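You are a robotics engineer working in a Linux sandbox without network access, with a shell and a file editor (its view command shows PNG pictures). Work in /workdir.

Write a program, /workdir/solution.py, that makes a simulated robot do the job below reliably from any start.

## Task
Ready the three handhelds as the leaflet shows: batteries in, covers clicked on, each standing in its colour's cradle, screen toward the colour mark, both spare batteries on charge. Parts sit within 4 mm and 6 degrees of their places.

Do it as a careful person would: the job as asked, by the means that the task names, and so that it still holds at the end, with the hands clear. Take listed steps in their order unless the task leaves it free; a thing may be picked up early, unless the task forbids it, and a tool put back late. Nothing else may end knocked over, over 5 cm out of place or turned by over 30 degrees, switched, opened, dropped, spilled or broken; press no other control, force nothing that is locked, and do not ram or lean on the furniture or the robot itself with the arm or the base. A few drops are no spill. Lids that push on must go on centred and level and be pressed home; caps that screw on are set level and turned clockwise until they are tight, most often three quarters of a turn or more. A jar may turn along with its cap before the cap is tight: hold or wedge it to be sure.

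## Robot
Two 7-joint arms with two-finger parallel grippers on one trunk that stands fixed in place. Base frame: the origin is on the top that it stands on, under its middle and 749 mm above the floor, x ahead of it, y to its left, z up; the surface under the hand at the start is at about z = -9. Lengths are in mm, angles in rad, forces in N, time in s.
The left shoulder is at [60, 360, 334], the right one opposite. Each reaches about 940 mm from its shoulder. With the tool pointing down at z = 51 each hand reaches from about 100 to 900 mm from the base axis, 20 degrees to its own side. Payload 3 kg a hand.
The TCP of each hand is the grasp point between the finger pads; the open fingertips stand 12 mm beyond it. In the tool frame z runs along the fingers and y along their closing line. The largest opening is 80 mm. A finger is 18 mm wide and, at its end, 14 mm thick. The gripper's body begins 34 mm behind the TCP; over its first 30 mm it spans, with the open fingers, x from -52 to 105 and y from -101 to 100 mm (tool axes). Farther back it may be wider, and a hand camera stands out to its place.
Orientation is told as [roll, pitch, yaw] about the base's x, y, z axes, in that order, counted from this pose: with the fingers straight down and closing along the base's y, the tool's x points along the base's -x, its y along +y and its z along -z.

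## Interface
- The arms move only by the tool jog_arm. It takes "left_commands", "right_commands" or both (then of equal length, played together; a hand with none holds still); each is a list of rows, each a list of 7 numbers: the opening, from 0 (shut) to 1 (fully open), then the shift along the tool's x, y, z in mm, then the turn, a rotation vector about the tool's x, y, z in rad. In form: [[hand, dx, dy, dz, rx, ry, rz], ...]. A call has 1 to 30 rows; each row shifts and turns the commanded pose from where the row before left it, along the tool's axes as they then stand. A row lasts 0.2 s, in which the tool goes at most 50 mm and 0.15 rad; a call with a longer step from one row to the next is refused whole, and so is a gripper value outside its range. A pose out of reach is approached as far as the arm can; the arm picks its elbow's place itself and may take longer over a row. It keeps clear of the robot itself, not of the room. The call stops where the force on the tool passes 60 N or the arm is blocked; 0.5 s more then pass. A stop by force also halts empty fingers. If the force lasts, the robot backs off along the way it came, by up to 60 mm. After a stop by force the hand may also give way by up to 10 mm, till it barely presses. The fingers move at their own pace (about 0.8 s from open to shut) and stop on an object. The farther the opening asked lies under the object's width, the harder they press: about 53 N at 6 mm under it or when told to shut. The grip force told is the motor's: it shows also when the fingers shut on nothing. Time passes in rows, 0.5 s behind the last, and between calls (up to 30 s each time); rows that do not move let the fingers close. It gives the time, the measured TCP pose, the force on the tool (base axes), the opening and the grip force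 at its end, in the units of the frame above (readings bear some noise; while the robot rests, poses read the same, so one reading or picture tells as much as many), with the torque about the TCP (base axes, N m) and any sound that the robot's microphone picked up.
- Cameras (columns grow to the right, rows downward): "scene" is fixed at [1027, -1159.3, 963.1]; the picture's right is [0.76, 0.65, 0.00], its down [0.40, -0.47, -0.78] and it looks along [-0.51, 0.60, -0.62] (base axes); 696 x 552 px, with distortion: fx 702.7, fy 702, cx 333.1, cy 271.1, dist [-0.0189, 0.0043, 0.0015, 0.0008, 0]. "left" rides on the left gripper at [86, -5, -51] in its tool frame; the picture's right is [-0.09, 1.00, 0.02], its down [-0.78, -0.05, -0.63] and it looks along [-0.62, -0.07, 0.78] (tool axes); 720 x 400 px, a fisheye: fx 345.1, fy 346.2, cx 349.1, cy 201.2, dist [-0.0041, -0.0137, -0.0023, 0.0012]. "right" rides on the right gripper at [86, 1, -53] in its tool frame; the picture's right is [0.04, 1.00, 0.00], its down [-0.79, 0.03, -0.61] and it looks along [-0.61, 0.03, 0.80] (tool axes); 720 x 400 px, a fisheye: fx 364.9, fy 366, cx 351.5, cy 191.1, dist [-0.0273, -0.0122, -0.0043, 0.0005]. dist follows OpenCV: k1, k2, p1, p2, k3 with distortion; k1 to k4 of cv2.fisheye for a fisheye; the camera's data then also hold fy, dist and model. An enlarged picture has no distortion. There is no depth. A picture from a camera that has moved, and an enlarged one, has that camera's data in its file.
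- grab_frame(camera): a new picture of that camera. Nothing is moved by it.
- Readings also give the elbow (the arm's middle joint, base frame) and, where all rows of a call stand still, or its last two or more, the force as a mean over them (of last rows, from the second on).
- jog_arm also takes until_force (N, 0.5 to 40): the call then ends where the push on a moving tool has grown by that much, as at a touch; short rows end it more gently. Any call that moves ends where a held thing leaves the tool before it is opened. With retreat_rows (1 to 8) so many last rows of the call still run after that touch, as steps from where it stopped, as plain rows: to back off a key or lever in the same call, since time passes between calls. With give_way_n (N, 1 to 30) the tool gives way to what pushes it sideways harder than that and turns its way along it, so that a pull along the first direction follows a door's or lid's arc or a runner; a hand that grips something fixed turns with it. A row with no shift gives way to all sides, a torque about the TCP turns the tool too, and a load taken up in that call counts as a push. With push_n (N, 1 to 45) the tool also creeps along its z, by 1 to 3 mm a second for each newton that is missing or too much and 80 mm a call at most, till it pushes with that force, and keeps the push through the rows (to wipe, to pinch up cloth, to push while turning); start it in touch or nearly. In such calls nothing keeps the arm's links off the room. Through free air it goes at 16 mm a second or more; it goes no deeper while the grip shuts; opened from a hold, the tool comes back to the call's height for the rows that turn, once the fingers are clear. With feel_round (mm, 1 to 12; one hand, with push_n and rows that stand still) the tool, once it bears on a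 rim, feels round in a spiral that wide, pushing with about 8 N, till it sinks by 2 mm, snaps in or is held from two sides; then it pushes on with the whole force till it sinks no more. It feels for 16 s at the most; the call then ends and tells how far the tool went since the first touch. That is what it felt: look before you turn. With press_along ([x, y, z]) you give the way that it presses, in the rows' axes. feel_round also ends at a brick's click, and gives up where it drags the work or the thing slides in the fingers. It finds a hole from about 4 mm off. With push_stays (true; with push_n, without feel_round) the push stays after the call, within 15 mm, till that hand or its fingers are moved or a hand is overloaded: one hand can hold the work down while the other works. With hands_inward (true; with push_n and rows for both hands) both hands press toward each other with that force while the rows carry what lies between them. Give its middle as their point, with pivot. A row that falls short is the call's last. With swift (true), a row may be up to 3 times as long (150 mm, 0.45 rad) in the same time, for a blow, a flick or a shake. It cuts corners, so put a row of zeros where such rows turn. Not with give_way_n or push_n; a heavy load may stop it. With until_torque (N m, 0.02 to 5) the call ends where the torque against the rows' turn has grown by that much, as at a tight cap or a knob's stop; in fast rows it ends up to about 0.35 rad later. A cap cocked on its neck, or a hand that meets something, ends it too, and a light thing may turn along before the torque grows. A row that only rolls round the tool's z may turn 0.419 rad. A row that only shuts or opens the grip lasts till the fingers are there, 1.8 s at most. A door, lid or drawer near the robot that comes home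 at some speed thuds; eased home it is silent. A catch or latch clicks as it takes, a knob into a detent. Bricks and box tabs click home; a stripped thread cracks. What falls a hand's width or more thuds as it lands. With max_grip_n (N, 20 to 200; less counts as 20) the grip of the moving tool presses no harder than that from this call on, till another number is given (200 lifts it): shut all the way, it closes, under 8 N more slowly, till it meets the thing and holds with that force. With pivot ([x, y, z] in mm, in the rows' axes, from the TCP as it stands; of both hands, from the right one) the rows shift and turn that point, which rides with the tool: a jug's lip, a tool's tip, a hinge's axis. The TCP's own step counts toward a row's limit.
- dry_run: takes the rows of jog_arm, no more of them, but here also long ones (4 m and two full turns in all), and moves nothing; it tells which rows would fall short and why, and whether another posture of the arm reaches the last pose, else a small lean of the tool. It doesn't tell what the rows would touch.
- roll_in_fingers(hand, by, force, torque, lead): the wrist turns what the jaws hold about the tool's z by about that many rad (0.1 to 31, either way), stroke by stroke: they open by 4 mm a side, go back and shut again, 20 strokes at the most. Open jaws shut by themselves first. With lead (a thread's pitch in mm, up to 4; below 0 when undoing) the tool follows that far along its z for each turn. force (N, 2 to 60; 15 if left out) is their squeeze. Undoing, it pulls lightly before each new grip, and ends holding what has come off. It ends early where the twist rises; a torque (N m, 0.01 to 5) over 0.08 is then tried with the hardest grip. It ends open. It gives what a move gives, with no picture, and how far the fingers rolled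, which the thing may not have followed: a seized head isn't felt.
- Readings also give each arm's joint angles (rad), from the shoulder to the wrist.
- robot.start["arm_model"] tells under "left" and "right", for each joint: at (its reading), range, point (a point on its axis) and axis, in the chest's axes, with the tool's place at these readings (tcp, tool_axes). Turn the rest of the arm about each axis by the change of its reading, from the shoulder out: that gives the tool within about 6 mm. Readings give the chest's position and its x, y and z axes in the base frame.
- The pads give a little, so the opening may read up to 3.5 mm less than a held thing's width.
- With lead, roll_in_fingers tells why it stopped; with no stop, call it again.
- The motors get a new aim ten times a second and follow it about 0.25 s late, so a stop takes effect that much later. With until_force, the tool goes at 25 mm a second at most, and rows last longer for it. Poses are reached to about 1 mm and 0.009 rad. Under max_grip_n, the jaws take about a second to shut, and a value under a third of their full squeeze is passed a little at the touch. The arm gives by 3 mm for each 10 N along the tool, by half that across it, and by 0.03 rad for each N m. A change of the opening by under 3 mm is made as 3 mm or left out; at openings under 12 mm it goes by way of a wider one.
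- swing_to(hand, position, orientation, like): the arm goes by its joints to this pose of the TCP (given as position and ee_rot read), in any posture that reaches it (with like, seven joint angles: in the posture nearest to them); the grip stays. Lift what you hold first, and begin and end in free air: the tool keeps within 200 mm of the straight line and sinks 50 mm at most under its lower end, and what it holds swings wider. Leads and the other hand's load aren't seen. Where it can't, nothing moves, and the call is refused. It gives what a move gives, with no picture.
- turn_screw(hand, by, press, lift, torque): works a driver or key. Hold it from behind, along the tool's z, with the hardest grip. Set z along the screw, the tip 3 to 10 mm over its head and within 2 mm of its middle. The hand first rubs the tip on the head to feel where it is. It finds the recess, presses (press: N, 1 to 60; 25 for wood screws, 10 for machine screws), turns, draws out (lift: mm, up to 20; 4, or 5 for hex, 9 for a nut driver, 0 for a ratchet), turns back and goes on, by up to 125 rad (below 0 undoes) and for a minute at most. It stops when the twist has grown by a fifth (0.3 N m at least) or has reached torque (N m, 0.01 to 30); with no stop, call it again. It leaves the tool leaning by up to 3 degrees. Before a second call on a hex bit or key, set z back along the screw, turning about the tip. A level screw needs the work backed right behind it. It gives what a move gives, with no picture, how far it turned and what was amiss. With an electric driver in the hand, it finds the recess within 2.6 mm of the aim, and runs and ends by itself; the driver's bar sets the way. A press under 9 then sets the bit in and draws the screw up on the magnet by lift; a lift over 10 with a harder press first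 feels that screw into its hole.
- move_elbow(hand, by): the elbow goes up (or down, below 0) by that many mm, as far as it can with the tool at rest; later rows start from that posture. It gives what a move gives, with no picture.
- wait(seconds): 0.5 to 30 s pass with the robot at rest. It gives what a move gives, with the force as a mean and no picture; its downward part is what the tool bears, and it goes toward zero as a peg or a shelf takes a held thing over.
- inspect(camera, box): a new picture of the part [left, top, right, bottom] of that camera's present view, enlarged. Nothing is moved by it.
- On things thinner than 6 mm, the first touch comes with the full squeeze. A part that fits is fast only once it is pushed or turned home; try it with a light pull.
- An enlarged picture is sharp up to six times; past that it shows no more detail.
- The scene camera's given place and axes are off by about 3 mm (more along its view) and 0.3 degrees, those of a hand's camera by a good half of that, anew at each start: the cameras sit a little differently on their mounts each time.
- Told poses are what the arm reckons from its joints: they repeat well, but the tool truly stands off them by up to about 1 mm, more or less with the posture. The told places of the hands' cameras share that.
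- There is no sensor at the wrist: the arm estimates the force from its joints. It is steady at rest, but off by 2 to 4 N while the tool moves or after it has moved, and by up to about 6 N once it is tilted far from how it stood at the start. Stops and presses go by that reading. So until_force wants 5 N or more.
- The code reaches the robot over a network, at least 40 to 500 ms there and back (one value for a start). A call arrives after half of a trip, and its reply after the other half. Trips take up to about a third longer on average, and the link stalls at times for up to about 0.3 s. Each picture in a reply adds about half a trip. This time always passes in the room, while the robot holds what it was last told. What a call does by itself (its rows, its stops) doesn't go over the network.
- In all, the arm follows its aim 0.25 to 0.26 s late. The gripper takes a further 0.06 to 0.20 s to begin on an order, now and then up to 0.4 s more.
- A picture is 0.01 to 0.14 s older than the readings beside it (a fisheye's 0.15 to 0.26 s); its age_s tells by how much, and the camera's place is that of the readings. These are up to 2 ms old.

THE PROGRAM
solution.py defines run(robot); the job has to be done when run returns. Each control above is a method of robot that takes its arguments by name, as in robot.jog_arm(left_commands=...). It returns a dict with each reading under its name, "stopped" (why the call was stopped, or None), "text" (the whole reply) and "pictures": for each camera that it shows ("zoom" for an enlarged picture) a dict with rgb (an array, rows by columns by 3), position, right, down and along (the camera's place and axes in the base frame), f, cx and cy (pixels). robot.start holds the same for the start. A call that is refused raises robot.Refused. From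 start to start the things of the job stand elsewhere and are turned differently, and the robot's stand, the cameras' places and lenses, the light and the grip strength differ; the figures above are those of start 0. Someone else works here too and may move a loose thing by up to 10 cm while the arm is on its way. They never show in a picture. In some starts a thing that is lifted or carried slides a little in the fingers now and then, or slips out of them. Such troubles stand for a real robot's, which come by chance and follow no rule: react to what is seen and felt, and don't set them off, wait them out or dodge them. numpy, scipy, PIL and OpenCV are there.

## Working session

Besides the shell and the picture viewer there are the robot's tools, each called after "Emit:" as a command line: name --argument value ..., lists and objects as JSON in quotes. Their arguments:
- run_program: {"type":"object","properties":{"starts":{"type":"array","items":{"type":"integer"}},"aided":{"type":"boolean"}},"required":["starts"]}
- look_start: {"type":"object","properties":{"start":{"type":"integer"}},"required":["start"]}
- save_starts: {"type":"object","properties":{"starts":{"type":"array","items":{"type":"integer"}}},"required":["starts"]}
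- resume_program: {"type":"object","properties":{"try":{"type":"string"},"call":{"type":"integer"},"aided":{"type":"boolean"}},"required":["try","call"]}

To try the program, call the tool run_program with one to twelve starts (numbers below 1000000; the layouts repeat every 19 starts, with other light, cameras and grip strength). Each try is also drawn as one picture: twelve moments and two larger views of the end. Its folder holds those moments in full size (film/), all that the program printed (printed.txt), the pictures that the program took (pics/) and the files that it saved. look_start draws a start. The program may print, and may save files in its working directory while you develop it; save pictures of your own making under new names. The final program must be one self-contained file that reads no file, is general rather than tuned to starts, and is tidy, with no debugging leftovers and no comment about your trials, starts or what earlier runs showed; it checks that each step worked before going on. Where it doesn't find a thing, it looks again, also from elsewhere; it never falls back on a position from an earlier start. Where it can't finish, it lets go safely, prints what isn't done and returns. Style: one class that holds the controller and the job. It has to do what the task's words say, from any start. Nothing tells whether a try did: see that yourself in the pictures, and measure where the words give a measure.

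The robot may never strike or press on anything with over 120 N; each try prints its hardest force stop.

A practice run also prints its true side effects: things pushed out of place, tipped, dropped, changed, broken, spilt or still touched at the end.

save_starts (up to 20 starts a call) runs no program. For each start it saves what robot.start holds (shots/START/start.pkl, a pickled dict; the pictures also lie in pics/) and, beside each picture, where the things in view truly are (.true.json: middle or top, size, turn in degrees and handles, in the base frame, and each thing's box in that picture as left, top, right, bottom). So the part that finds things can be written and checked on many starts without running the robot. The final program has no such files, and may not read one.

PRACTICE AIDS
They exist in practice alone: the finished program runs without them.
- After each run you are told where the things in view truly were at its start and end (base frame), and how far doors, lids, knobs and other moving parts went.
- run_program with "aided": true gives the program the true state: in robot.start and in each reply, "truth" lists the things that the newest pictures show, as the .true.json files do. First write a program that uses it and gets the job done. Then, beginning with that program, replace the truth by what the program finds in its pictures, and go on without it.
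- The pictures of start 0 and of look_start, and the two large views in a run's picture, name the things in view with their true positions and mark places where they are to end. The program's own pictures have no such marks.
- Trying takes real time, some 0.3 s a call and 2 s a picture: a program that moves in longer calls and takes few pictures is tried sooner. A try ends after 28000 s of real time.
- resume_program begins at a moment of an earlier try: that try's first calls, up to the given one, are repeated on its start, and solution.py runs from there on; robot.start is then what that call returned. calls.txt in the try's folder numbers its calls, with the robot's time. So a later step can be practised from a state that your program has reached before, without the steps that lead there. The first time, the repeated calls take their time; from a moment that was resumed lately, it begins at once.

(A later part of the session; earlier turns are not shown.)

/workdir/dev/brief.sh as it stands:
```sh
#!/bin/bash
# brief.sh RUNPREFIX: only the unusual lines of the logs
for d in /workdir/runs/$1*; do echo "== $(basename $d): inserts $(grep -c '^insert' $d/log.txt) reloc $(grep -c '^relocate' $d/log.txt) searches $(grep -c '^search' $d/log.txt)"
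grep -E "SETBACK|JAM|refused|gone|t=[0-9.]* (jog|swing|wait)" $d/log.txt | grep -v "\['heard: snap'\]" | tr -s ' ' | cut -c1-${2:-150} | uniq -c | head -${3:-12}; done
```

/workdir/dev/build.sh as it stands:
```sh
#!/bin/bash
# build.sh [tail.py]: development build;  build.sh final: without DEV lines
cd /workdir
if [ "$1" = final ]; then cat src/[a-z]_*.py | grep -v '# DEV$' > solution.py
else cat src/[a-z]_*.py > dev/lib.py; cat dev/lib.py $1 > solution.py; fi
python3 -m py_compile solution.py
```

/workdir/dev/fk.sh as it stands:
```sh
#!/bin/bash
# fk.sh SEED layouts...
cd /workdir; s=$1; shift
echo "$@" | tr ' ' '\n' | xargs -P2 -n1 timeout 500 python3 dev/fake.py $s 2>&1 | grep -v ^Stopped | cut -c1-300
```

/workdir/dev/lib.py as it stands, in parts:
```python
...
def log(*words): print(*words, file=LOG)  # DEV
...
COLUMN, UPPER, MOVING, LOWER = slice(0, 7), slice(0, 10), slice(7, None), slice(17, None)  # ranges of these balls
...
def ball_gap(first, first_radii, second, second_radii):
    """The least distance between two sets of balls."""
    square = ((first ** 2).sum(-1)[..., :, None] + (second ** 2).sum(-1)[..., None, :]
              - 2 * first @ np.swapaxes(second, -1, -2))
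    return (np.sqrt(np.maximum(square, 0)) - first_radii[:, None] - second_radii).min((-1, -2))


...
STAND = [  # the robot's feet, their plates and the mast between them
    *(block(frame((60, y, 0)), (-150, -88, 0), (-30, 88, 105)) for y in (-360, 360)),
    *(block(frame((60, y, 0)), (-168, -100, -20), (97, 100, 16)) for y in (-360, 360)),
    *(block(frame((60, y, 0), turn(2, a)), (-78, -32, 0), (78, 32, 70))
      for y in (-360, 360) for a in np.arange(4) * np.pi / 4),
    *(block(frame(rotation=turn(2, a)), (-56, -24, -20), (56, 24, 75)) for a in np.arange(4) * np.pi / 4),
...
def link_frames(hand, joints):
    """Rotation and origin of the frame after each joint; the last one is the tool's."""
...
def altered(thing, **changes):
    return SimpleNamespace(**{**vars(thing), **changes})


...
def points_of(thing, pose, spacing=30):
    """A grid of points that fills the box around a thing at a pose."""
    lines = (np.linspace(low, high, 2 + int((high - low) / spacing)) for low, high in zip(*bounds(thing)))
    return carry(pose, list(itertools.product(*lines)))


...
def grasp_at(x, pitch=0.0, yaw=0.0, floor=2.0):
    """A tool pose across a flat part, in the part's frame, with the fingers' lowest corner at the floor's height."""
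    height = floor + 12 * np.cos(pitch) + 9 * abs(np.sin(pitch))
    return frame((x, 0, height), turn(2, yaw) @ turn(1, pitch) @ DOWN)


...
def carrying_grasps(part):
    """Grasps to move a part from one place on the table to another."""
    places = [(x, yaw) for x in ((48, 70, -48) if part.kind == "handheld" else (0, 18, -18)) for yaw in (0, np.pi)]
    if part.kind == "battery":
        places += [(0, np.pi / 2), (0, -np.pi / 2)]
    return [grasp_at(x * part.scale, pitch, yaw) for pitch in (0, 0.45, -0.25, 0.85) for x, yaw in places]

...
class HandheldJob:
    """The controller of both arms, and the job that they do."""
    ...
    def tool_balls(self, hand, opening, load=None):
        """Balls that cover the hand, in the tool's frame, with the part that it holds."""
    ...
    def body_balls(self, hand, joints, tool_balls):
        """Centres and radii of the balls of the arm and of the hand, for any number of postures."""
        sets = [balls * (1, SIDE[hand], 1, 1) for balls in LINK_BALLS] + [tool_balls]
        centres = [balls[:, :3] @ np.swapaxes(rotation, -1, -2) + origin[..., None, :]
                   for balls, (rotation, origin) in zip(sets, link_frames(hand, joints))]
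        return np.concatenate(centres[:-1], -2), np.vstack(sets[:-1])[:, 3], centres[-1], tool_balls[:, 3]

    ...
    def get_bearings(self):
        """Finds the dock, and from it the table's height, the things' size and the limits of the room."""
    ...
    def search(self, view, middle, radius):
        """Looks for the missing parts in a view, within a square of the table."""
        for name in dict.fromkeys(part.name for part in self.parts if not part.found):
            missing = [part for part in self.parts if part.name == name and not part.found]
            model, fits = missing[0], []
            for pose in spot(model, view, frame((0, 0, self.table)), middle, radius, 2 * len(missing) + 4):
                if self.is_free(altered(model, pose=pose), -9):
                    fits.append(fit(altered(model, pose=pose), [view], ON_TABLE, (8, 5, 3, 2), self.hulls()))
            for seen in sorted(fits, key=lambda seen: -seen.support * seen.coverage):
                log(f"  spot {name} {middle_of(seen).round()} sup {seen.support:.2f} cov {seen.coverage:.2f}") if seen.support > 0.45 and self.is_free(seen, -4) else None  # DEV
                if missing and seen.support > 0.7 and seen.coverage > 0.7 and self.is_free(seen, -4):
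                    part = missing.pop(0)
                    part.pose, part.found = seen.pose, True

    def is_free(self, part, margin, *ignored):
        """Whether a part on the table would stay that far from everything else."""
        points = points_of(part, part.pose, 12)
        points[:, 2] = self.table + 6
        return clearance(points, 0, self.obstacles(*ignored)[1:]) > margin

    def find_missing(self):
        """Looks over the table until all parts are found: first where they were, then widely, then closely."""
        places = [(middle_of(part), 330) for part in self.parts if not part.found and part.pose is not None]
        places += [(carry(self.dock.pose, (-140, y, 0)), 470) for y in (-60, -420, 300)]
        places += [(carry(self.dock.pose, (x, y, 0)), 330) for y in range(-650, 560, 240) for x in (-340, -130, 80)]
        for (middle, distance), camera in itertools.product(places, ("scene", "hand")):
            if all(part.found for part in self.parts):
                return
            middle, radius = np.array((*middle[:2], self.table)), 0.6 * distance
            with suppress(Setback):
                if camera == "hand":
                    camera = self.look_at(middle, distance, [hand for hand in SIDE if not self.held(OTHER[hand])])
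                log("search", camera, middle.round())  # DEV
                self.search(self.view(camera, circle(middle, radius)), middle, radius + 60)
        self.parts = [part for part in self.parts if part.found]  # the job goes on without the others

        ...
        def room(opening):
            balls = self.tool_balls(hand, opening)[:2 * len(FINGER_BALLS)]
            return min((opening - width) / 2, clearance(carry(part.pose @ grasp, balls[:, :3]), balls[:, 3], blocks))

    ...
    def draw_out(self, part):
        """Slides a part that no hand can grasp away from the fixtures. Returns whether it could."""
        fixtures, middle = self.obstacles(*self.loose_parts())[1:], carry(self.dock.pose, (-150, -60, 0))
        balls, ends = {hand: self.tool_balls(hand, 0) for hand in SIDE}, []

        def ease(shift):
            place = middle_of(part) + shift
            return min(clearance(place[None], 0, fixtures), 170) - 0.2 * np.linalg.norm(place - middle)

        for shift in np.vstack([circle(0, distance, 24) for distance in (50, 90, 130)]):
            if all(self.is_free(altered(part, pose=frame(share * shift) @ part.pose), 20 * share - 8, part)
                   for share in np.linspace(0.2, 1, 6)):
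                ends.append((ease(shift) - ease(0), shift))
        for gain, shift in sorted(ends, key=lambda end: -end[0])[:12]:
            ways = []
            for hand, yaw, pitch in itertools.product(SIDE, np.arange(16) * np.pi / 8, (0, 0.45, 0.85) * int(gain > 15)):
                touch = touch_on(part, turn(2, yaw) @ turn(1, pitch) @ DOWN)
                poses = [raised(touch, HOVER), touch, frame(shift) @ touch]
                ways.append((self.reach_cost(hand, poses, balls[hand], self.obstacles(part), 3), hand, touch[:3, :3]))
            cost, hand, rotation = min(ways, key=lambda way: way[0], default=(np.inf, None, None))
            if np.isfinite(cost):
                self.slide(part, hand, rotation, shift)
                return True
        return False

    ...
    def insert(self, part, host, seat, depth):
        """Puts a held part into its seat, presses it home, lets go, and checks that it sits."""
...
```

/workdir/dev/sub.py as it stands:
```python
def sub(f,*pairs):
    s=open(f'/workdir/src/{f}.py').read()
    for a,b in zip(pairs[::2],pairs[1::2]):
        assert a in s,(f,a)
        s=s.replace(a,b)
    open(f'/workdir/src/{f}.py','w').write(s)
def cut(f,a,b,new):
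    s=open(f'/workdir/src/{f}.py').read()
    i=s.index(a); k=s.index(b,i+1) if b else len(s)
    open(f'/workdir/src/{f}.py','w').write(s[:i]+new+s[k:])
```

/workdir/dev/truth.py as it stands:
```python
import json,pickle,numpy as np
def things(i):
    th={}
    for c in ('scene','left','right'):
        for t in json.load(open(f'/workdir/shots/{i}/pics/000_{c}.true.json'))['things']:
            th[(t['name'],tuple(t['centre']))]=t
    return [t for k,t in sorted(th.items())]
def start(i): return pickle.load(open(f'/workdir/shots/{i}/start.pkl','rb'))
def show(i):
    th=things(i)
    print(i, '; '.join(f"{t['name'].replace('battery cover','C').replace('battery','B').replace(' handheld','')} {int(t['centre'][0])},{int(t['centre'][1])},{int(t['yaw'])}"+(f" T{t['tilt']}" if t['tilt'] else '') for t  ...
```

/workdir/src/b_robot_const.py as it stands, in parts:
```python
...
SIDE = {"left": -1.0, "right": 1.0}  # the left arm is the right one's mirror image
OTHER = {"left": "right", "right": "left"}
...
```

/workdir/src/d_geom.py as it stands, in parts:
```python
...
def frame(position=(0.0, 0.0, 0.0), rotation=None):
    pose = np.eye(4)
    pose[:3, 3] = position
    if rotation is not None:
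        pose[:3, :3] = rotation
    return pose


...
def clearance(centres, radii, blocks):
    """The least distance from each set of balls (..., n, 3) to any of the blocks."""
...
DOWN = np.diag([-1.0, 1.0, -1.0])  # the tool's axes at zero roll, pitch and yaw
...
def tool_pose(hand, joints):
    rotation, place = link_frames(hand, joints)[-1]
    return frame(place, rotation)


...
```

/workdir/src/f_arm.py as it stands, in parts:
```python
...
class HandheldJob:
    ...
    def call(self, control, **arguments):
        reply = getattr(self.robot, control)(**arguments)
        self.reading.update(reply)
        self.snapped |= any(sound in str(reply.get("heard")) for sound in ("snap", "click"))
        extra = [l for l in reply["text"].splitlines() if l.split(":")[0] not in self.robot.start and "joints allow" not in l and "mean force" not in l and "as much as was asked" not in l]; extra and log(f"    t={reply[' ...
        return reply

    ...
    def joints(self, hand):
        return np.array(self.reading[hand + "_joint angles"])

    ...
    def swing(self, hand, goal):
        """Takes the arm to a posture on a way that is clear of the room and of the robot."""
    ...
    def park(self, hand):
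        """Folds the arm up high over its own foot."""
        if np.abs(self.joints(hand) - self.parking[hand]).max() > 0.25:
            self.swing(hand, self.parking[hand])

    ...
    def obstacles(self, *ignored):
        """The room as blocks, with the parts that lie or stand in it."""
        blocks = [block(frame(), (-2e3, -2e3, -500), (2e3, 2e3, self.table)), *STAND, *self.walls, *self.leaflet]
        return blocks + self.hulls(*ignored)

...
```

```bash
cd /workdir && python3 - <<'E'
exec(open('dev/sub.py').read())
cut('e_things','''    places = [(x, yaw)''',None,'''    spots, floor = ((48, 72, -48), 6) if part.kind == "handheld" else ((0, 18, -18), 2)
    places = list(itertools.product(spots, (0, np.pi))) + [(0, np.pi / 2), (0, -np.pi / 2)] * (part.kind == "battery")
    return [grasp_at(x * part.scale, pitch, yaw, floor) for pitch in (0, 0.45, -0.25, 0.85) for x, yaw in places]
''')
cut('g_look','''    def is_free(''','''    def find_missing''','''    def room_around(self, part, pose):
        """How far a part at a pose on the table would stay from everything else."""
        points = points_of(part, pose, 12)
        points[:, 2] = self.table + 6
        return clearance(points, 0, self.obstacles(part)[1:])

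''')
sub('g_look','self.is_free(altered(model, pose=pose), -9)','self.room_around(model, pose) > -9','self.is_free(seen, -4)','self.room_around(model, seen.pose) > -4')
sub('h_plan','''            return min(clearance(place[None], 0, fixtures), 170) - 0.2 * np.linalg.norm(place - middle)
''','''            return (min(clearance(place[None], 0, fixtures), 170) - 0.2 * np.linalg.norm(place - middle)
                    + 2 * min(self.room_around(part, frame(shift) @ part.pose), 45))
''','''            if all(self.is_free(altered(part, pose=frame(share * shift) @ part.pose), 20 * share - 8, part)
                   for share in np.linspace(0.2, 1, 6)):
''','''            if all(self.room_around(part, frame(share * shift) @ part.pose) > 16 * share - 6 for share in np.linspace(0.2, 1, 6)):
''','that no hand can grasp away from the fixtures.','that no hand can grasp toward more room.')
E
dev/build.sh; dev/fk.sh 0 14 7; dev/fk.sh 1 $(seq 19 37)
```

```text
14 26s left 0 maxpick 3.8 rred ryel rblu rbat []
7 44s left 0 maxpick 1.5 rred ryel rcov rblu rbat []
Traceback (most recent call last):
  File "/workdir/dev/fake.py", line 71, in <module>
    j=Fake(R); j.setup(i,seed); t=time.time(); j.run()
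                                               ~~~~~^^
  File "/workdir/dev/lib.py", line 1490, in run
    self.persist(self.advance, step)
    ~~~~~~~~~~~~^^^^^^^^^^^^^^^^^^^^
  File "/workdir/dev/lib.py", line 1462, in persist
    return action(*arguments)
  File "/workdir/dev/lib.py", line 1445, in advance
    self.find_missing()
    ~~~~~~~~~~~~~~~~~^^
  File "/workdir/dev/fake.py", line 66, in find_missing
    if s.is_free(q,8,p): p.pose=q.pose; break
       ^^^^^^^^^
AttributeError: 'Fake' object has no attribute 'is_free'
Traceback (most recent call last):
  File "/workdir/dev/fake.py", line 71, in <module>
    j=Fake(R); j.setup(i,seed); t=time.time(); j.run()
                                               ~~~~~^^
  File "/workdir/dev/lib.py", line 1490, in run
    self.persist(self.advance, step)
    ~~~~~~~~~~~~^^^^^^^^^^^^^^^^^^^^
  File "/workdir/dev/lib.py", line 1462, in persist
    return action(*arguments)
  File "/workdir/dev/lib.py", line 1445, in advance
    self.find_missing()
    ~~~~~~~~~~~~~~~~~^^
  File "/workdir/dev/fake.py", line 66, in find_missing
    if s.is_free(q,8,p): p.pose=q.pose; break
       ^^^^^^^^^
AttributeError: 'Fake' object has no attribute 'is_free'
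Traceback (most recent call last):
  File "/workdir/dev/fake.py", line 71, in <module>
    j=Fake(R); j.setup(i,seed); t=time.time(); j.run()
                                               ~~~~~^^
  File "/workdir/dev/lib.py", line 1490, in run
    self.persist(self.advance, step)
    ~~~~~~~~~~~~^^^^^^^^^^^^^^^^^^^^
  File "/workdir/dev/lib.py", line 1462, in persist
    return action(*arguments)
  File "/workdir/dev/lib.py", line 1445, in advance
    self.find_missing()
    ~~~~~~~~~~~~~~~~~^^
  File "/workdir/dev/fake.py", line 66, in find_missing
    if s.is_free(q,8,p): p.pose=q.pose; break
       ^^^^^^^^^
AttributeError: 'Fake' object has no attribute 'is_free'
Traceback (most recent call last):
  File "/workdir/dev/fake.py", line 71, in <module>
    j=Fake(R); j.setup(i,seed); t=time.time(); j.run()
                                               ~~~~~^^
  File "/workdir/dev/lib.py", line 1490, in run
    self.persist(self.advance, step)
    ~~~~~~~~~~~~^^^^^^^^^^^^^^^^^^^^
  File "/workdir/dev/lib.py", line 1462, in persist
    return action(*arguments)
  File "/workdir/dev/lib.py", line 1445, in advance
    self.find_missing()
    ~~~~~~~~~~~~~~~~~^^
  File "/workdir/dev/fake.py", line 66, in find_missing
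    if s.is_free(q,8,p): p.pose=q.pose; break
       ^^^^^^^^^
AttributeError: 'Fake' object has no attribute 'is_free'
Traceback (most recent call last):
  File "/workdir/dev/fake.py", line 71, in <module>
    j=Fake(R); j.setup(i,seed); t=time.time(); j.run()
                                               ~~~~~^^
  File "/workdir/dev/lib.py", line 1490, in run
    self.persist(self.advance, step)
    ~~~~~~~~~~~~^^^^^^^^^^^^^^^^^^^^
  File "/workdir/dev/lib.py", line 1462, in persist
    return action(*arguments)
  File "/workdir/dev/lib.py", line 1445, in advance
    self.find_missing()
    ~~~~~~~~~~~~~~~~~^^
  File "/workdir/dev/fake.py", line 66, in find_missing
    if s.is_free(q,8,p): p.pose=q.pose; break
       ^^^^^^^^^
AttributeError: 'Fake' object has no attribute 'is_free'
Traceback (most recent call last):
  File "/workdir/dev/fake.py", line 71, in <module>
    j=Fake(R); j.setup(i,seed); t=time.time(); j.run()
                                               ~~~~~^^
  File "/workdir/dev/lib.py", line 1490, in run
    self.persist(self.advance, step)
    ~~~~~~~~~~~~^^^^^^^^^^^^^^^^^^^^
  File "/workdir/dev/lib.py", line 1462, in persist
    return action(*arguments)
  File "/workdir/dev/lib.py", line 1445, in advance
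    self.find_missing()
    ~~~~~~~~~~~~~~~~~^^
  File "/workdir/dev/fake.py", line 66, in find_missing
    if s.is_free(q,8,p): p.pose=q.pose; break
       ^^^^^^^^^
AttributeError: 'Fake' object has no attribute 'is_free'
Traceback (most recent call last):
  File "/workdir/dev/fake.py", line 71, in <module>
    j=Fake(R); j.setup(i,seed); t=time.time(); j.run()
                                               ~~~~~^^
  File "/workdir/dev/lib.py", line 1490, in run
    self.persist(self.advance, step)
    ~~~~~~~~~~~~^^^^^^^^^^^^^^^^^^^^
  File "/workdir/dev/lib.py", line 1462, in persist
    return action(*arguments)
  File "/workdir/dev/lib.py", line 1445, in advance
    self.find_missing()
    ~~~~~~~~~~~~~~~~~^^
  File "/workdir/dev/fake.py", line 66, in find_missing
    if s.is_free(q,8,p): p.pose=q.pose; break
       ^^^^^^^^^
AttributeError: 'Fake' object has no attribute 'is_free'
Traceback (most recent call last):
  File "/workdir/dev/fake.py", line 71, in <module>
    j=Fake(R); j.setup(i,seed); t=time.time(); j.run()
                                               ~~~~~^^
  File "/workdir/dev/lib.py", line 1490, in run
    self.persist(self.advance, step)
    ~~~~~~~~~~~~^^^^^^^^^^^^^^^^^^^^
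  File "/workdir/dev/lib.py", line 1462, in persist
    return action(*arguments)
  File "/workdir/dev/lib.py", line 1445, in advance
    self.find_missing()
    ~~~~~~~~~~~~~~~~~^^
  File "/workdir/dev/fake.py", line 66, in find_missing
    if s.is_free(q,8,p): p.pose=q.pose; break
       ^^^^^^^^^
AttributeError: 'Fake' object has no attribute 'is_free'
Traceback (most recent call last):
  File "/workdir/dev/fake.py", line 71, in <module>
    j=Fake(R); j.setup(i,seed); t=time.time(); j.run()
                                               ~~~~~^^
  File "/workdir/dev/lib.py", line 1490, in run
    self.persist(self.advance, step)
    ~~~~~~~~~~~~^^^^^^^^^^^^^^^^^^^^
  File "/workdir/dev/lib.py", line 1462, in persist
    return action(*arguments)
  File "/workdir/dev/lib.py", line 1445, in advance
    self.find_missing()
    ~~~~~~~~~~~~~~~~~^^
  File "/workdir/dev/fake.py", line 66, in find_missing
    if s.is_free(q,8,p): p.pose=q.pose; break
       ^^^^^^^^^
AttributeError: 'Fake' object has no attribute 'is_free'
Traceback (most recent call last):
  File "/workdir/dev/fake.py", line 71, in <module>
    j=Fake(R); j.setup(i,seed); t=time.time(); j.run()
                                               ~~~~~^^
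  File "/workdir/dev/lib.py", line 1490, in run
    self.persist(self.advance, step)
    ~~~~~~~~~~~~^^^^^^^^^^^^^^^^^^^^
  File "/workdir/dev/lib.py", line 1462, in persist
    return action(*arguments)
  File "/workdir/dev/lib.py", line 1445, in advance
    self.find_missing()
    ~~~~~~~~~~~~~~~~~^^
  File "/workdir/dev/fake.py", line 66, in find_missing
    if s.is_free(q,8,p): p.pose=q.pose; break
       ^^^^^^^^^
AttributeError: 'Fake' object has no attribute 'is_free'
Traceback (most recent call last):
  File "/workdir/dev/fake.py", line 71, in <module>
    j=Fake(R); j.setup(i,seed); t=time.time(); j.run()
                                               ~~~~~^^
  File "/workdir/dev/lib.py", line 1490, in run
    self.persist(self.advance, step)
    ~~~~~~~~~~~~^^^^^^^^^^^^^^^^^^^^
  File "/workdir/dev/lib.py", line 1462, in persist
    return action(*arguments)
  File "/workdir/dev/lib.py", line 1445, in advance
    self.find_missing()
    ~~~~~~~~~~~~~~~~~^^
  File "/workdir/dev/fake.py", line 66, in find_missing
    if s.is_free(q,8,p): p.pose=q.pose; break
       ^^^^^^^^^
AttributeError: 'Fake' object has no attribute 'is_free'
Traceback (most recent call last):
  File "/workdir/dev/fake.py", line 71, in <module>
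    j=Fake(R); j.setup(i,seed); t=time.time(); j.run()
                                               ~~~~~^^
  File "/workdir/dev/lib.py", line 1490, in run
    self.persist(self.advance, step)
    ~~~~~~~~~~~~^^^^^^^^^^^^^^^^^^^^
  File "/workdir/dev/lib.py", line 1462, in persist
    return action(*arguments)
  File "/workdir/dev/lib.py", line 1445, in advance
    self.find_missing()
    ~~~~~~~~~~~~~~~~~^^
  File "/workdir/dev/fake.py", line 66, in find_missing
    if s.is_free(q,8,p): p.pose=q.pose; break
       ^^^^^^^^^
AttributeError: 'Fake' object has no attribute 'is_free'
Traceback (most recent call last):
  File "/workdir/dev/fake.py", line 71, in <module>
    j=Fake(R); j.setup(i,seed); t=time.time(); j.run()
                                               ~~~~~^^
  File "/workdir/dev/lib.py", line 1490, in run
    self.persist(self.advance, step)
    ~~~~~~~~~~~~^^^^^^^^^^^^^^^^^^^^
  File "/workdir/dev/lib.py", line 1462, in persist
    return action(*arguments)
  File "/workdir/dev/lib.py", line 1445, in advance
    self.find_missing()
    ~~~~~~~~~~~~~~~~~^^
  File "/workdir/dev/fake.py", line 66, in find_missing
    if s.is_free(q,8,p): p.pose=q.pose; break
       ^^^^^^^^^
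AttributeError: 'Fake' object has no attribute 'is_free'
Traceback (most recent call last):
  File "/workdir/dev/fake.py", line 71, in <module>
    j=Fake(R); j.setup(i,seed); t=time.time(); j.run()
                                               ~~~~~^^
  File "/workdir/dev/lib.py", line 1490, in run
    self.persist(self.advance, step)
    ~~~~~~~~~~~~^^^^^^^^^^^^^^^^^^^^
  File "/workdir/dev/lib.py", line 1462, in persist
    return action(*arguments)
  File "/workdir/dev/lib.py", line 1445, in advance
    self.find_missing()
    ~~~~~~~~~~~~~~~~~^^
  File "/workdir/dev/fake.py", line 66, in find_missing
    if s.is_free(q,8,p): p.pose=q.pose; break
       ^^^^^^^^^
AttributeError: 'Fake' object has no attribute 'is_free'
Traceback (most recent call last):
  File "/workdir/dev/fake.py", line 71, in <module>
    j=Fake(R); j.setup(i,seed); t=time.time(); j.run()
                                               ~~~~~^^
  File "/workdir/dev/lib.py", line 1490, in run
    self.persist(self.advance, step)
    ~~~~~~~~~~~~^^^^^^^^^^^^^^^^^^^^
  File "/workdir/dev/lib.py", line 1462, in persist
    return action(*arguments)
  File "/workdir/dev/lib.py", line 1445, in advance
    self.find_missing()
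    ~~~~~~~~~~~~~~~~~^^
  File "/workdir/dev/fake.py", line 66, in find_missing
    if s.is_free(q,8,p): p.pose=q.pose; break
       ^^^^^^^^^
AttributeError: 'Fake' object has no attribute 'is_free'
Traceback (most recent call last):
  File "/workdir/dev/fake.py", line 71, in <module>
    j=Fake(R); j.setup(i,seed); t=time.time(); j.run()
                                               ~~~~~^^
  File "/workdir/dev/lib.py", line 1490, in run
    self.persist(self.advance, step)
    ~~~~~~~~~~~~^^^^^^^^^^^^^^^^^^^^
  File "/workdir/dev/lib.py", line 1462, in persist
    return action(*arguments)
  File "/workdir/dev/lib.py", line 1445, in advance
    self.find_missing()
    ~~~~~~~~~~~~~~~~~^^
  File "/workdir/dev/fake.py", line 66, in find_missing
    if s.is_free(q,8,p): p.pose=q.pose; break
       ^^^^^^^^^
AttributeError: 'Fake' object has no attribute 'is_free'
Traceback (most recent call last):
  File "/workdir/dev/fake.py", line 71, in <module>
    j=Fake(R); j.setup(i,seed); t=time.time(); j.run()
                                               ~~~~~^^
  File "/workdir/dev/lib.py", line 1490, in run
    self.persist(self.advance, step)
    ~~~~~~~~~~~~^^^^^^^^^^^^^^^^^^^^
  File "/workdir/dev/lib.py", line 1462, in persist
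    return action(*arguments)
  File "/workdir/dev/lib.py", line 1445, in advance
    self.find_missing()
    ~~~~~~~~~~~~~~~~~^^
  File "/workdir/dev/fake.py", line 66, in find_missing
    if s.is_free(q,8,p): p.pose=q.pose; break
       ^^^^^^^^^
AttributeError: 'Fake' object has no attribute 'is_free'
Traceback (most recent call last):
  File "/workdir/dev/fake.py", line 71, in <module>
    j=Fake(R); j.setup(i,seed); t=time.time(); j.run()
                                               ~~~~~^^
  File "/workdir/dev/lib.py", line 1490, in run
    self.persist(self.advance, step)
    ~~~~~~~~~~~~^^^^^^^^^^^^^^^^^^^^
  File "/workdir/dev/lib.py", line 1462, in persist
    return action(*arguments)
  File "/workdir/dev/lib.py", line 1445, in advance
    self.find_missing()
    ~~~~~~~~~~~~~~~~~^^
  File "/workdir/dev/fake.py", line 66, in find_missing
    if s.is_free(q,8,p): p.pose=q.pose; break
       ^^^^^^^^^
AttributeError: 'Fake' object has no attribute 'is_free'
Traceback (most recent call last):
  File "/workdir/dev/fake.py", line 71, in <module>
    j=Fake(R); j.setup(i,seed); t=time.time(); j.run()
                                               ~~~~~^^
  File "/workdir/dev/lib.py", line 1490, in run
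    self.persist(self.advance, step)
    ~~~~~~~~~~~~^^^^^^^^^^^^^^^^^^^^
  File "/workdir/dev/lib.py", line 1462, in persist
    return action(*arguments)
  File "/workdir/dev/lib.py", line 1445, in advance
    self.find_missing()
    ~~~~~~~~~~~~~~~~~^^
  File "/workdir/dev/fake.py", line 66, in find_missing
    if s.is_free(q,8,p): p.pose=q.pose; break
       ^^^^^^^^^
AttributeError: 'Fake' object has no attribute 'is_free'
```

Emit:
run_program --starts '[4,6,14]'

```text
start 4: the program ran to its end; ended at 246 s after 162 calls; force stops 0; side effects: none; picture: runs/018_start4/film.png
truly, at the start (base frame, mm): red handheld middle [254.0, 194.0, 3.0], turned 74.0 degrees; battery middle [293.0, -124.0, -4.0], turned 178.0 degrees; yellow handheld middle [160.0, 57.0, 3.0], turned 85.0 degrees; battery middle [297.0, 74.0, -4.0], turned 173.0 degrees; blue handheld middle [265.0, 283.0, 3.0], turned -107.0 degrees; battery middle [251.0, -211.0, -4.0], turned -61.0 degrees; battery middle [506.0, -120.0, -4.0], turned 66.0 degrees; battery middle [87.0, -103.0, -4.0], turned 8.0 degrees; battery cover middle [354.0, 426.0, -3.0], turned 17.0 degrees; battery cover middle [208.0, 487.0, -3.0], turned -96.0 degrees; battery cover middle [249.0, 662.0, -3.0], turned -101.0 degrees; leaflet middle [597.0, 116.0, 113.0], turned -79.0 degrees
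truly, at the end (base frame, mm): red handheld middle [255.0, 193.0, 3.0], turned 74.0 degrees; battery middle [170.0, 56.0, 7.0], turned 85.0 degrees; yellow handheld middle [160.0, 57.0, 3.0], turned 85.0 degrees; battery middle [265.0, 191.0, 7.0], turned 74.0 degrees; blue handheld middle [265.0, 283.0, 3.0], turned -107.0 degrees; battery middle [251.0, -213.0, -4.0], turned -62.0 degrees; battery middle [506.0, -120.0, -4.0], turned 66.0 degrees; battery middle [87.0, -103.0, -4.0], turned 8.0 degrees; battery cover middle [354.0, 426.0, -3.0], turned 17.0 degrees; battery cover middle [208.0, 487.0, -3.0], turned -96.0 degrees; battery cover middle [249.0, 662.0, -3.0], turned -101.0 degrees
Stopped, as the right arm finds no clear way. Not done: the blue handheld's battery, the red handheld's cover, the yellow handheld's cover, the blue handheld's cover, the red handheld in its cradle, the yellow handheld in its cradle, the blue handheld in its cradle, a spare battery, a spare battery.

start 6: the program ran to its end; ended at 820 s after 498 calls; force stops 0; side effects: none; picture: runs/018_start6/film.png
truly, at the start (base frame, mm): red handheld middle [373.0, -338.0, 11.0], turned 24.0 degrees; battery middle [234.0, -125.0, 4.0], turned -31.0 degrees; yellow handheld middle [241.0, 200.0, 11.0], turned -94.0 degrees; battery middle [82.0, -125.0, 4.0], turned -66.0 degrees; blue handheld middle [263.0, 60.0, 11.0], turned -95.0 degrees; battery middle [320.0, -96.0, 4.0], turned -140.0 degrees; battery middle [312.0, -18.0, 4.0], turned -101.0 degrees; battery middle [129.0, 472.0, 4.0], turned 125.0 degrees; battery cover middle [85.0, 172.0, 5.0], turned 134.0 degrees; battery cover middle [237.0, 299.0, 5.0], turned 153.0 degrees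; battery cover middle [308.0, -452.0, 5.0], turned 32.0 degrees; leaflet middle [659.0, 35.0, 139.0], turned -77.0 degrees
truly, at the end (base frame, mm): red handheld middle [401.0, 221.0, 82.0], turned 94.0 degrees; yellow handheld middle [407.0, 136.0, 82.0], turned 94.0 degrees; battery middle [420.0, -75.0, 36.0], turned 94.0 degrees; blue handheld middle [414.0, 51.0, 82.0], turned 94.0 degrees; battery middle [129.0, 472.0, 4.0], turned 125.0 degrees; battery cover middle [408.0, 221.0, 72.0], turned -86.0 degrees; battery cover middle [414.0, 136.0, 72.0], turned -86.0 degrees; battery cover middle [420.0, 51.0, 72.0], turned 94.0 degrees
Stopped, as no hand gets at the parts. Not done: a spare battery.

start 14: the program ran to its end; ended at 216 s after 150 calls; force stops 0; side effects: none; picture: runs/018_start14/film.png
truly, at the start (base frame, mm): red handheld middle [248.0, 383.0, 12.0], turned 99.0 degrees; battery middle [199.0, 490.0, 4.0], turned 119.0 degrees; yellow handheld middle [54.0, 143.0, 12.0], turned 121.0 degrees; battery middle [248.0, 83.0, 4.0], turned -42.0 degrees; blue handheld middle [244.0, 298.0, 12.0], turned -75.0 degrees; battery middle [106.0, -35.0, 4.0], turned -66.0 degrees; battery middle [212.0, -135.0, 4.0], turned 168.0 degrees; battery middle [286.0, -44.0, 4.0], turned -158.0 degrees; battery cover middle [397.0, -99.0, 5.0], turned -40.0 degrees; battery cover middle [364.0, 643.0, 5.0], turned 124.0 degrees; battery cover middle [79.0, 564.0, 5.0], turned 34.0 degrees; leaflet middle [559.0, 310.0, 141.0], turned -90.0 degrees
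truly, at the end (base frame, mm): red handheld middle [248.0, 383.0, 12.0], turned 99.0 degrees; battery middle [190.0, 636.0, 4.0], turned 150.0 degrees; yellow handheld middle [54.0, 142.0, 12.0], turned 121.0 degrees; battery middle [231.0, 296.0, 17.0], turned -75.0 degrees; blue handheld middle [243.0, 299.0, 12.0], turned -75.0 degrees; battery middle [106.0, -35.0, 4.0], turned -66.0 degrees; battery middle [282.0, -39.0, 4.0], turned -60.0 degrees; battery middle [65.0, 149.0, 17.0], turned 121.0 degrees; battery cover middle [397.0, -99.0, 5.0], turned -40.0 degrees; battery cover middle [364.0, 643.0, 5.0], turned 124.0 degrees; battery cover middle [79.0, 564.0, 5.0], turned 34.0 degrees
Stopped, as no hand gets at the parts. Not done: the red handheld's battery, the red handheld's cover, the yellow handheld's cover, the blue handheld's cover, the red handheld in its cradle, the yellow handheld in its cradle, the blue handheld in its cradle, a spare battery, a spare battery.
```

```bash
cd /workdir && sed -i 's/s.is_free(q,8,p)/s.room_around(p,q.pose)>8/' dev/fake.py && sed -i 's/grep -v ^Stopped/grep -vE "^(Stopped|Traceback| )"/' dev/fk.sh && dev/brief.sh 018 200 9; tail -22 runs/018_start4/log.txt | cut -c1-130 | head -12;  grep -A14 "^insert battery" runs/018_start6/log.txt | tail -15 | cut -c1-130; grep -E "nod|see dock" runs/018_start6/log.txt
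```

```text
== 018_start14: inserts 3 reloc 3 searches 5
      1  refused it found no way there; nothing moved [[-1.27, -0.44, 0.02, 2.29, 0.01, 1.29, -1.26], [-0.5, -0.9, 0.0, 2.0, 0.0, 2.04, -0.3]]
      1  refused it found no way there; nothing moved [[1.04, 0.38, 0.22, 2.33, -0.18, 0.45, -0.38], [1.67, -0.31, -1.52, 2.91, 2.23, -0.39, 1.2]]
      1  refused it found no way there; nothing moved [[1.24, 0.03, -0.54, 2.63, 0.99, 0.03, 0.43], [1.67, -0.31, -1.52, 2.91, 2.23, -0.39, 1.2]]
      1  refused it found no way there; nothing moved [[1.24, 0.03, -0.54, 2.63, 0.99, 0.03, 0.43], [0.84, -0.29, -0.8, 2.82, 2.75, -0.57, 0.56]]
      1  refused it found no way there; nothing moved [[0.69, -0.19, -0.12, 2.69, 0.25, 0.18, 1.04], [1.67, -0.31, -1.52, 2.91, 2.23, -0.39, 1.2]]
      1  refused it found no way there; nothing moved [[0.68, -0.19, -0.11, 2.69, 0.27, 0.18, 1.02], [0.84, -0.29, -0.8, 2.82, 2.75, -0.57, 0.56]]
      1 SETBACK the left arm finds no clear way
      1  refused it found no way there; nothing moved [[1.07, 0.26, -0.01, 2.54, -0.03, 0.35, 1.61], [1.41, -0.89, -1.78, 2.98, -0.71, 1.19, 0.96]]
      1  refused it found no way there; nothing moved [[1.18, -0.3, -0.83, 2.76, -0.33, 0.76, 1.25], [1.41, -0.89, -1.78, 2.98, -0.71, 1.19, 0.96]]
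== 018_start4: inserts 3 reloc 5 searches 6
      1  refused it found no way there; nothing moved [[0.7, -0.25, 0.16, 2.37, 0.4, 1.4, 0.67], [-0.5, -0.9, 0.0, 2.0, 0.0, 2.04, -0.3]]
      1  refused it found no way there; nothing moved [[1.0, 0.52, 0.21, 2.07, -0.19, 0.57, -1.51], [-0.5, -0.9, 0.0, 2.0, 0.0, 2.04, -0.3]]
      1  refused it found no way there; nothing moved [[0.25, -0.19, 0.1, 2.04, -0.09, 1.31, -0.91], [-0.5, -0.9, 0.0, 2.0, 0.0, 2.04, -0.3]]
      1 SETBACK the battery can't be taken as planned
      1  refused it found no way there; nothing moved [[-0.01, 0.25, 0.85, 2.72, 2.5, -0.31, 0.95], [0.68, 0.88, 0.71, 1.66, -0.7, 0.88, -1.17]]
      1  refused it found no way there; nothing moved [[-0.92, 0.33, 1.78, 2.73, 2.52, -0.57, 0.92], [0.68, 0.88, 0.71, 1.66, -0.7, 0.88, -1.17]]
      3  refused it found no way there; nothing moved [[-0.91, 0.33, 1.77, 2.73, 2.53, -0.58, 0.91], [-1.34, 1.21, 1.93, 2.94, 0.02, 0.96, -1.17]]
      1 SETBACK the right arm finds no clear way
      1  refused it found no way there; nothing moved [[-0.91, 0.33, 1.77, 2.73, 2.53, -0.58, 0.91], [-0.79, -0.52, 1.72, 2.92, 1.33, 0.53, 1.76]]
== 018_start6: inserts 10 reloc 4 searches 41
      1  refused it found no way there; nothing moved [[0.52, -0.41, 0.17, 2.5, 0.33, 1.48, 0.47], [-0.5, -0.9, 0.0, 2.0, 0.0, 2.04, -0.3]]
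      1  refused it found no way there; nothing moved [[0.54, -0.31, 0.09, 2.26, 0.34, 1.59, 0.62], [-0.5, -0.9, 0.0, 2.0, 0.0, 2.04, -0.3]]
      1  refused it found no way there; nothing moved [[0.87, 0.36, -0.04, 1.78, -0.35, 1.37, -0.68], [-0.5, -0.9, 0.0, 2.0, 0.0, 2.04, -0.3]]
      1  refused it found no way there; nothing moved [[0.19, -0.28, -0.03, 1.9, -0.17, 1.7, -0.48], [-0.5, -0.9, 0.0, 2.0, 0.0, 2.04, -0.3]]
      1 SETBACK the battery or a part near it has been moved
      1  refused it found no way there; nothing moved [[1.58, 0.24, -0.4, 2.52, 0.24, 0.4, -2.08], [-0.5, -0.9, 0.0, 2.0, 0.0, 2.04, -0.3]]
      1  refused it found no way there; nothing moved [[0.53, -0.33, -0.19, 2.26, 0.12, 1.22, -1.19], [-0.5, -0.9, 0.0, 2.0, 0.0, 2.04, -0.3]]
      1  refused it found no way there; nothing moved [[0.66, 0.16, 0.42, 2.7, -0.2, 0.3, -0.84], [-0.5, -0.9, 0.0, 2.0, 0.0, 2.04, -0.3]]
      1  refused it found no way there; nothing moved [[0.1, -0.37, 0.19, 2.35, -0.1, 1.17, -0.57], [-0.5, -0.9, 0.0, 2.0, 0.0, 2.04, -0.3]]
   refused it found no way there; nothing moved [[-0.91, 0.33, 1.77, 2.73, 2.53, -0.58, 0.91], [-0.46, 0.34, 1.19, 2.8, -0.99, 0.3
   refused it found no way there; nothing moved [[-0.91, 0.33, 1.77, 2.73, 2.53, -0.58, 0.91], [-1.01, 0.65, 1.76, 2.81, -1.01, 0.
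   refused it found no way there; nothing moved [[-0.91, 0.33, 1.77, 2.73, 2.53, -0.58, 0.91], [-1.34, 1.21, 1.93, 2.94, 0.02, 0.9
   refused it found no way there; nothing moved [[-0.91, 0.33, 1.77, 2.73, 2.53, -0.58, 0.91], [-1.34, 1.21, 1.93, 2.94, 0.02, 0.9
   refused it found no way there; nothing moved [[-0.91, 0.33, 1.77, 2.73, 2.53, -0.58, 0.91], [-1.34, 1.21, 1.93, 2.94, 0.02, 0.9
SETBACK the right arm finds no clear way
choose cost inf None
relocate battery right [ 250. -213.] -> [ 306. -119.] cost 3.29
   refused it found no way there; nothing moved [[-0.91, 0.33, 1.77, 2.73, 2.53, -0.58, 0.91], [-0.75, -0.63, 1.82, 2.76, 1.29, 0.
   refused it found no way there; nothing moved [[-0.91, 0.33, 1.77, 2.73, 2.53, -0.58, 0.91], [-0.45, -0.86, 1.44, 2.8, 1.17, 0.9
   refused it found no way there; nothing moved [[-0.91, 0.33, 1.77, 2.73, 2.53, -0.58, 0.91], [-1.34, 1.21, 1.93, 2.94, 0.02, 0.9
   refused it found no way there; nothing moved [[-0.91, 0.33, 1.77, 2.73, 2.53, -0.58, 0.91], [-1.34, 1.21, 1.93, 2.94, 0.02, 0.9
insert battery t=764.7
  see battery d [-0.65  0.59  0.09] r [-4. -3. -9.] sup 0.99 cov 0.82 [48]
  see dock d [0.37 0.39 0.51] r [0. 0. 3.] sup 0.98 cov 0.22 [49]
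    lower [-0.23 -0.32  0.01] [2. 1. 2.]
    in [0.58 0.62 6.35] [3.5 1.5 1.6]
    press [ 0.8  0.6 -0.1] [ 3.   0.3 12.9] False
  home [0.42 0.47 6.72] tilt 16 sup 0.98 cov 0.52 [50]
    lower [-0.55 -0.06 -0.28] [ 1. -1.  2.]
    press [2.7 0.  0.2] [-9.4 -7.9 53.4] False
  home [0.47 0.47 6.86] tilt 21 sup 0.98 cov 0.52 [51]
choose cost inf None
SETBACK no hand gets at the parts
choose cost inf None
SETBACK no hand gets at the parts
choose cost inf None
    nod 0.55 45
  see dock d [-1.49  0.47  2.24] r [ 0.  0. -1.] sup 0.95 cov 0.44 [33]
    nod 0.55 45
  see dock d [-0.25 -0.71 -0.2 ] r [0. 0. 3.] sup 0.95 cov 0.33 [39]
    nod 0.55 45
  see dock d [-0.58 -0.96 -1.95] r [ 0.  0. -4.] sup 1.00 cov 0.20 [45]
  see dock d [0.37 0.39 0.51] r [0. 0. 3.] sup 0.98 cov 0.22 [49]
```

```bash
cd /workdir && sed -n 3,12p runs/018_start4/calls.txt | cut -c1-260; cat > /tmp/rf.py <<'E'
import sys,os,re,glob; os.chdir('/tmp'); sys.path.insert(0,'/workdir/dev')
from lib import *
import truth
class R: start=truth.start(4)
j=HandheldJob(R); seen=set()
for f in sorted(glob.glob('/workdir/runs/018*/log.txt')):
  for l in open(f):
    if 'refused' in l:
        a,b=np.array(eval(l[l.index('[['):])); k=tuple(a.round(1))
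        if k in seen: continue
        seen.add(k); path=np.linspace(a,b,41); R_,P=link_frames('right',path)[-1]
        tb=j.tool_balls('right',80); arm,ar,tool,tr=j.body_balls('right',path,tb)
        print(f[-11:-8],a.round(1),b.round(1),f"stray {np.linalg.norm(P-np.linspace(P[0],P[-1],41),axis=1).max():.0f} sink {min(P[0,2],P[-1,2])-P[:,2].min():.0f} own {ball_gap(arm[:,UPPER],ar[UPPER],tool,tr).min():.0f} low {ball_gap(arm[:,COLUMN],ar[COLUMN],arm[:,LOWER],ar[LOWER]).min():.0f} mast {clearance(arm[:,7:],ar[7:],STAND[-2:]).min():.0f} fore {ball_gap(arm[:,13:19],ar[13:19],tool,tr).min():.0f}")
E
python3 /tmp/rf.py | tr -s ' '
```

```text
3 6.9 s swing_to
4 8.9 s swing_to
5 10.6 s wait
6 11.0 s grab_frame
7 13.9 s swing_to
8 16.0 s swing_to
9 17.6 s swing_to
10 19.8 s swing_to
11 21.6 s wait
12 21.9 s grab_frame
t14 [-1.3 -0.4 0. 2.3 0. 1.3 -1.3] [-0.5 -0.9 0. 2. 0. 2. -0.3] stray 63 sink 0 own 269 low 296 mast 138 fore 79
t14 [ 1. 0.4 0.2 2.3 -0.2 0.4 -0.4] [ 1.7 -0.3 -1.5 2.9 2.2 -0.4 1.2] stray 264 sink 0 own 81 low 26 mast 81 fore 121
t14 [ 1.2 0. -0.5 2.6 1. 0. 0.4] [ 1.7 -0.3 -1.5 2.9 2.2 -0.4 1.2] stray 95 sink 0 own 81 low 26 mast 237 fore 125
t14 [ 0.7 -0.2 -0.1 2.7 0.2 0.2 1. ] [ 1.7 -0.3 -1.5 2.9 2.2 -0.4 1.2] stray 115 sink 0 own 81 low 26 mast 264 fore 125
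t14 [ 0.7 -0.2 -0.1 2.7 0.3 0.2 1. ] [ 0.8 -0.3 -0.8 2.8 2.8 -0.6 0.6] stray 156 sink 0 own 64 low 40 mast 263 fore 121
t14 [ 1.1 0.3 -0. 2.5 -0. 0.4 1.6] [ 1.4 -0.9 -1.8 3. -0.7 1.2 1. ] stray 198 sink 0 own 21 low 6 mast 127 fore 118
t14 [ 1.2 -0.3 -0.8 2.8 -0.3 0.8 1.2] [ 1.4 -0.9 -1.8 3. -0.7 1.2 1. ] stray 48 sink 0 own 21 low 6 mast 296 fore 130
t14 [ 1.2 -1.1 -1.5 3. -0.6 1.5 1. ] [ 1.4 -0.9 -1.8 3. -0.7 1.2 1. ] stray 4 sink 0 own 21 low 6 mast 318 fore 125
t14 [ 1.2 -1.2 -1.5 3. -0.6 1.5 1.1] [ 1.4 -0.9 -1.8 3. -0.7 1.2 1. ] stray 6 sink 0 own 21 low 6 mast 317 fore 120
t14 [ 0.8 -1.2 -1.6 2.5 -0.6 1. 0.8] [ 1.4 -0.9 -1.8 3. -0.7 1.2 1. ] stray 70 sink 0 own 21 low 6 mast 313 fore 135
rt4 [ 0.7 -0.2 0.2 2.4 0.4 1.4 0.7] [-0.5 -0.9 0. 2. 0. 2. -0.3] stray 136 sink 0 own 253 low 299 mast 142 fore 82
rt4 [ 1. 0.5 0.2 2.1 -0.2 0.6 -1.5] [-0.5 -0.9 0. 2. 0. 2. -0.3] stray 302 sink 0 own 269 low 319 mast 142 fore 82
rt4 [ 0.2 -0.2 0.1 2. -0.1 1.3 -0.9] [-0.5 -0.9 0. 2. 0. 2. -0.3] stray 83 sink 0 own 269 low 338 mast 142 fore 82
rt4 [-0. 0.2 0.8 2.7 2.5 -0.3 1. ] [ 0.7 0.9 0.7 1.7 -0.7 0.9 -1.2] stray 166 sink 6 own 118 low 97 mast 193 fore 107
rt4 [-0.9 0.3 1.8 2.7 2.5 -0.6 0.9] [ 0.7 0.9 0.7 1.7 -0.7 0.9 -1.2] stray 236 sink 0 own 97 low 61 mast 193 fore 107
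rt4 [-0.3 0.3 1.2 2.8 2.2 -0.4 1.3] [-0.5 -0.9 0. 2. 0. 2. -0.3] stray 346 sink 0 own 115 low 79 mast 142 fore 82
rt4 [-0.4 -0.3 0.6 2.4 1.1 0.8 0.5] [-0.5 -0.9 0. 2. 0. 2. -0.3] stray 81 sink 0 own 268 low 266 mast 142 fore 82
rt6 [ 0.5 -0.4 0.2 2.5 0.3 1.5 0.5] [-0.5 -0.9 0. 2. 0. 2. -0.3] stray 106 sink 0 own 192 low 262 mast 142 fore 82
rt6 [ 0.5 -0.3 0.1 2.3 0.3 1.6 0.6] [-0.5 -0.9 0. 2. 0. 2. -0.3] stray 99 sink 0 own 258 low 324 mast 142 fore 82
rt6 [ 0.9 0.4 -0. 1.8 -0.4 1.4 -0.7] [-0.5 -0.9 0. 2. 0. 2. -0.3] stray 182 sink 0 own 269 low 358 mast 142 fore 82
rt6 [ 0.2 -0.3 -0. 1.9 -0.2 1.7 -0.5] [-0.5 -0.9 0. 2. 0. 2. -0.3] stray 48 sink 0 own 269 low 358 mast 142 fore 82
rt6 [ 1.6 0.2 -0.4 2.5 0.2 0.4 -2.1] [-0.5 -0.9 0. 2. 0. 2. -0.3] stray 238 sink 0 own 269 low 242 mast 98 fore 81
rt6 [ 0.5 -0.3 -0.2 2.3 0.1 1.2 -1.2] [-0.5 -0.9 0. 2. 0. 2. -0.3] stray 83 sink 0 own 269 low 320 mast 142 fore 81
rt6 [ 0.7 0.2 0.4 2.7 -0.2 0.3 -0.8] [-0.5 -0.9 0. 2. 0. 2. -0.3] stray 250 sink 0 own 243 low 155 mast 98 fore 82
rt6 [ 0.1 -0.4 0.2 2.4 -0.1 1.2 -0.6] [-0.5 -0.9 0. 2. 0. 2. -0.3] stray 71 sink 0 own 269 low 264 mast 142 fore 82
```

```bash
cd /workdir && grep -E "refused|posture|^pick|^ins" runs/018_start6/log.txt | head -14 | sed 's/it found no way there; nothing moved//' | cut -c1-150; grep -B1 -A3 "spot battery" runs/018_start6/log.txt | grep "spot batt" | head -12; cat > dev/probe_swing.py <<'E'

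def run(robot):
    j = HandheldJob(robot)
    j.get_bearings()
    def sw(hand, q):
        p = tool_pose(hand, np.array(q, float))
        try:
            j.call("swing_to", hand=hand, position=p[:3, 3].tolist(), orientation=Rotation.from_matrix(p[:3, :3] @ DOWN).as_euler("xyz").tolist(), like=list(map(float, q)))
            j.aim[hand] = p
            return f"ok{np.abs(j.joints(hand) - q).max():.2f}"
        except robot.Refused as e:
            return "NO"
    A = np.array([0.25, -0.19, 0.1, 2.04, -0.09, 1.31, -0.91])
    for hand in SIDE:
        j.park(OTHER[hand]); j.swing(hand, A)
        for q2, q4 in ((-0.9, 2.0), (-0.9, 2.1), (-0.9, 2.3), (-0.6, 2.0), (-0.6, 1.7), (-0.3, 1.5)):
            out = []
            for s in (-1, -0.5, -0.25, 0, 0.4):
                out.append(sw(hand, (s, q2, 0, q4, 0, 3.14 - q2 - q4, -0.3)))
                if out[-1] != "NO":
                    r = sw(hand, A); out[-1] += "/" + r
                    if r == "NO": j.swing(hand, A)
            print(hand, q2, q4, out)
E
dev/build.sh dev/probe_swing.py
```

```text
   refused  [[0.52, -0.41, 0.17, 2.5, 0.33, 1.48, 0.47], [-0.5, -0.9, 0.0, 2.0, 0.0, 2.04, -0.3]]
   posture off [-0.17 -0.    0.58  2.52  0.18  0.9   0.36] [-0.04 -0.    0.45  2.52  0.18  0.89  0.35]
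   posture off [0.43 0.1  0.   1.46 0.1  1.76 0.52] [0.3  0.1  0.14 1.46 0.09 1.76 0.52]
   refused  [[0.54, -0.31, 0.09, 2.26, 0.34, 1.59, 0.62], [-0.5, -0.9, 0.0, 2.0, 0.0, 2.04, -0.3]]
   refused  [[0.87, 0.36, -0.04, 1.78, -0.35, 1.37, -0.68], [-0.5, -0.9, 0.0, 2.0, 0.0, 2.04, -0.3]]
   refused  [[0.19, -0.28, -0.03, 1.9, -0.17, 1.7, -0.48], [-0.5, -0.9, 0.0, 2.0, 0.0, 2.04, -0.3]]
   posture off [-0.98 -0.05  0.22  2.36 -0.07  0.91 -0.65] [-0.88 -0.04  0.12  2.36 -0.08  0.91 -0.64]
pick battery left t=143.6
   posture off [ 0.44  0.07  0.79  2.31 -0.07  0.78 -0.85] [ 0.34  0.08  0.89  2.32 -0.1   0.78 -0.82]
pick battery left t=153.1
insert battery t=169.5
pick battery right t=197.1
insert battery t=220.5
pick battery right t=241.9
  spot battery [311. -17.   3.] sup 0.84 cov 1.00
  spot battery [ 233. -124.    3.] sup 0.82 cov 1.00
  spot battery [319. -95.   3.] sup 0.69 cov 1.00
  spot battery [  80. -124.    3.] sup 0.65 cov 0.53
  spot battery [  83. -123.    3.] sup 0.97 cov 1.00
  spot battery [320. -95.   3.] sup 0.85 cov 1.00
  spot battery [ 293. -172.    3.] sup 0.96 cov 1.00
```

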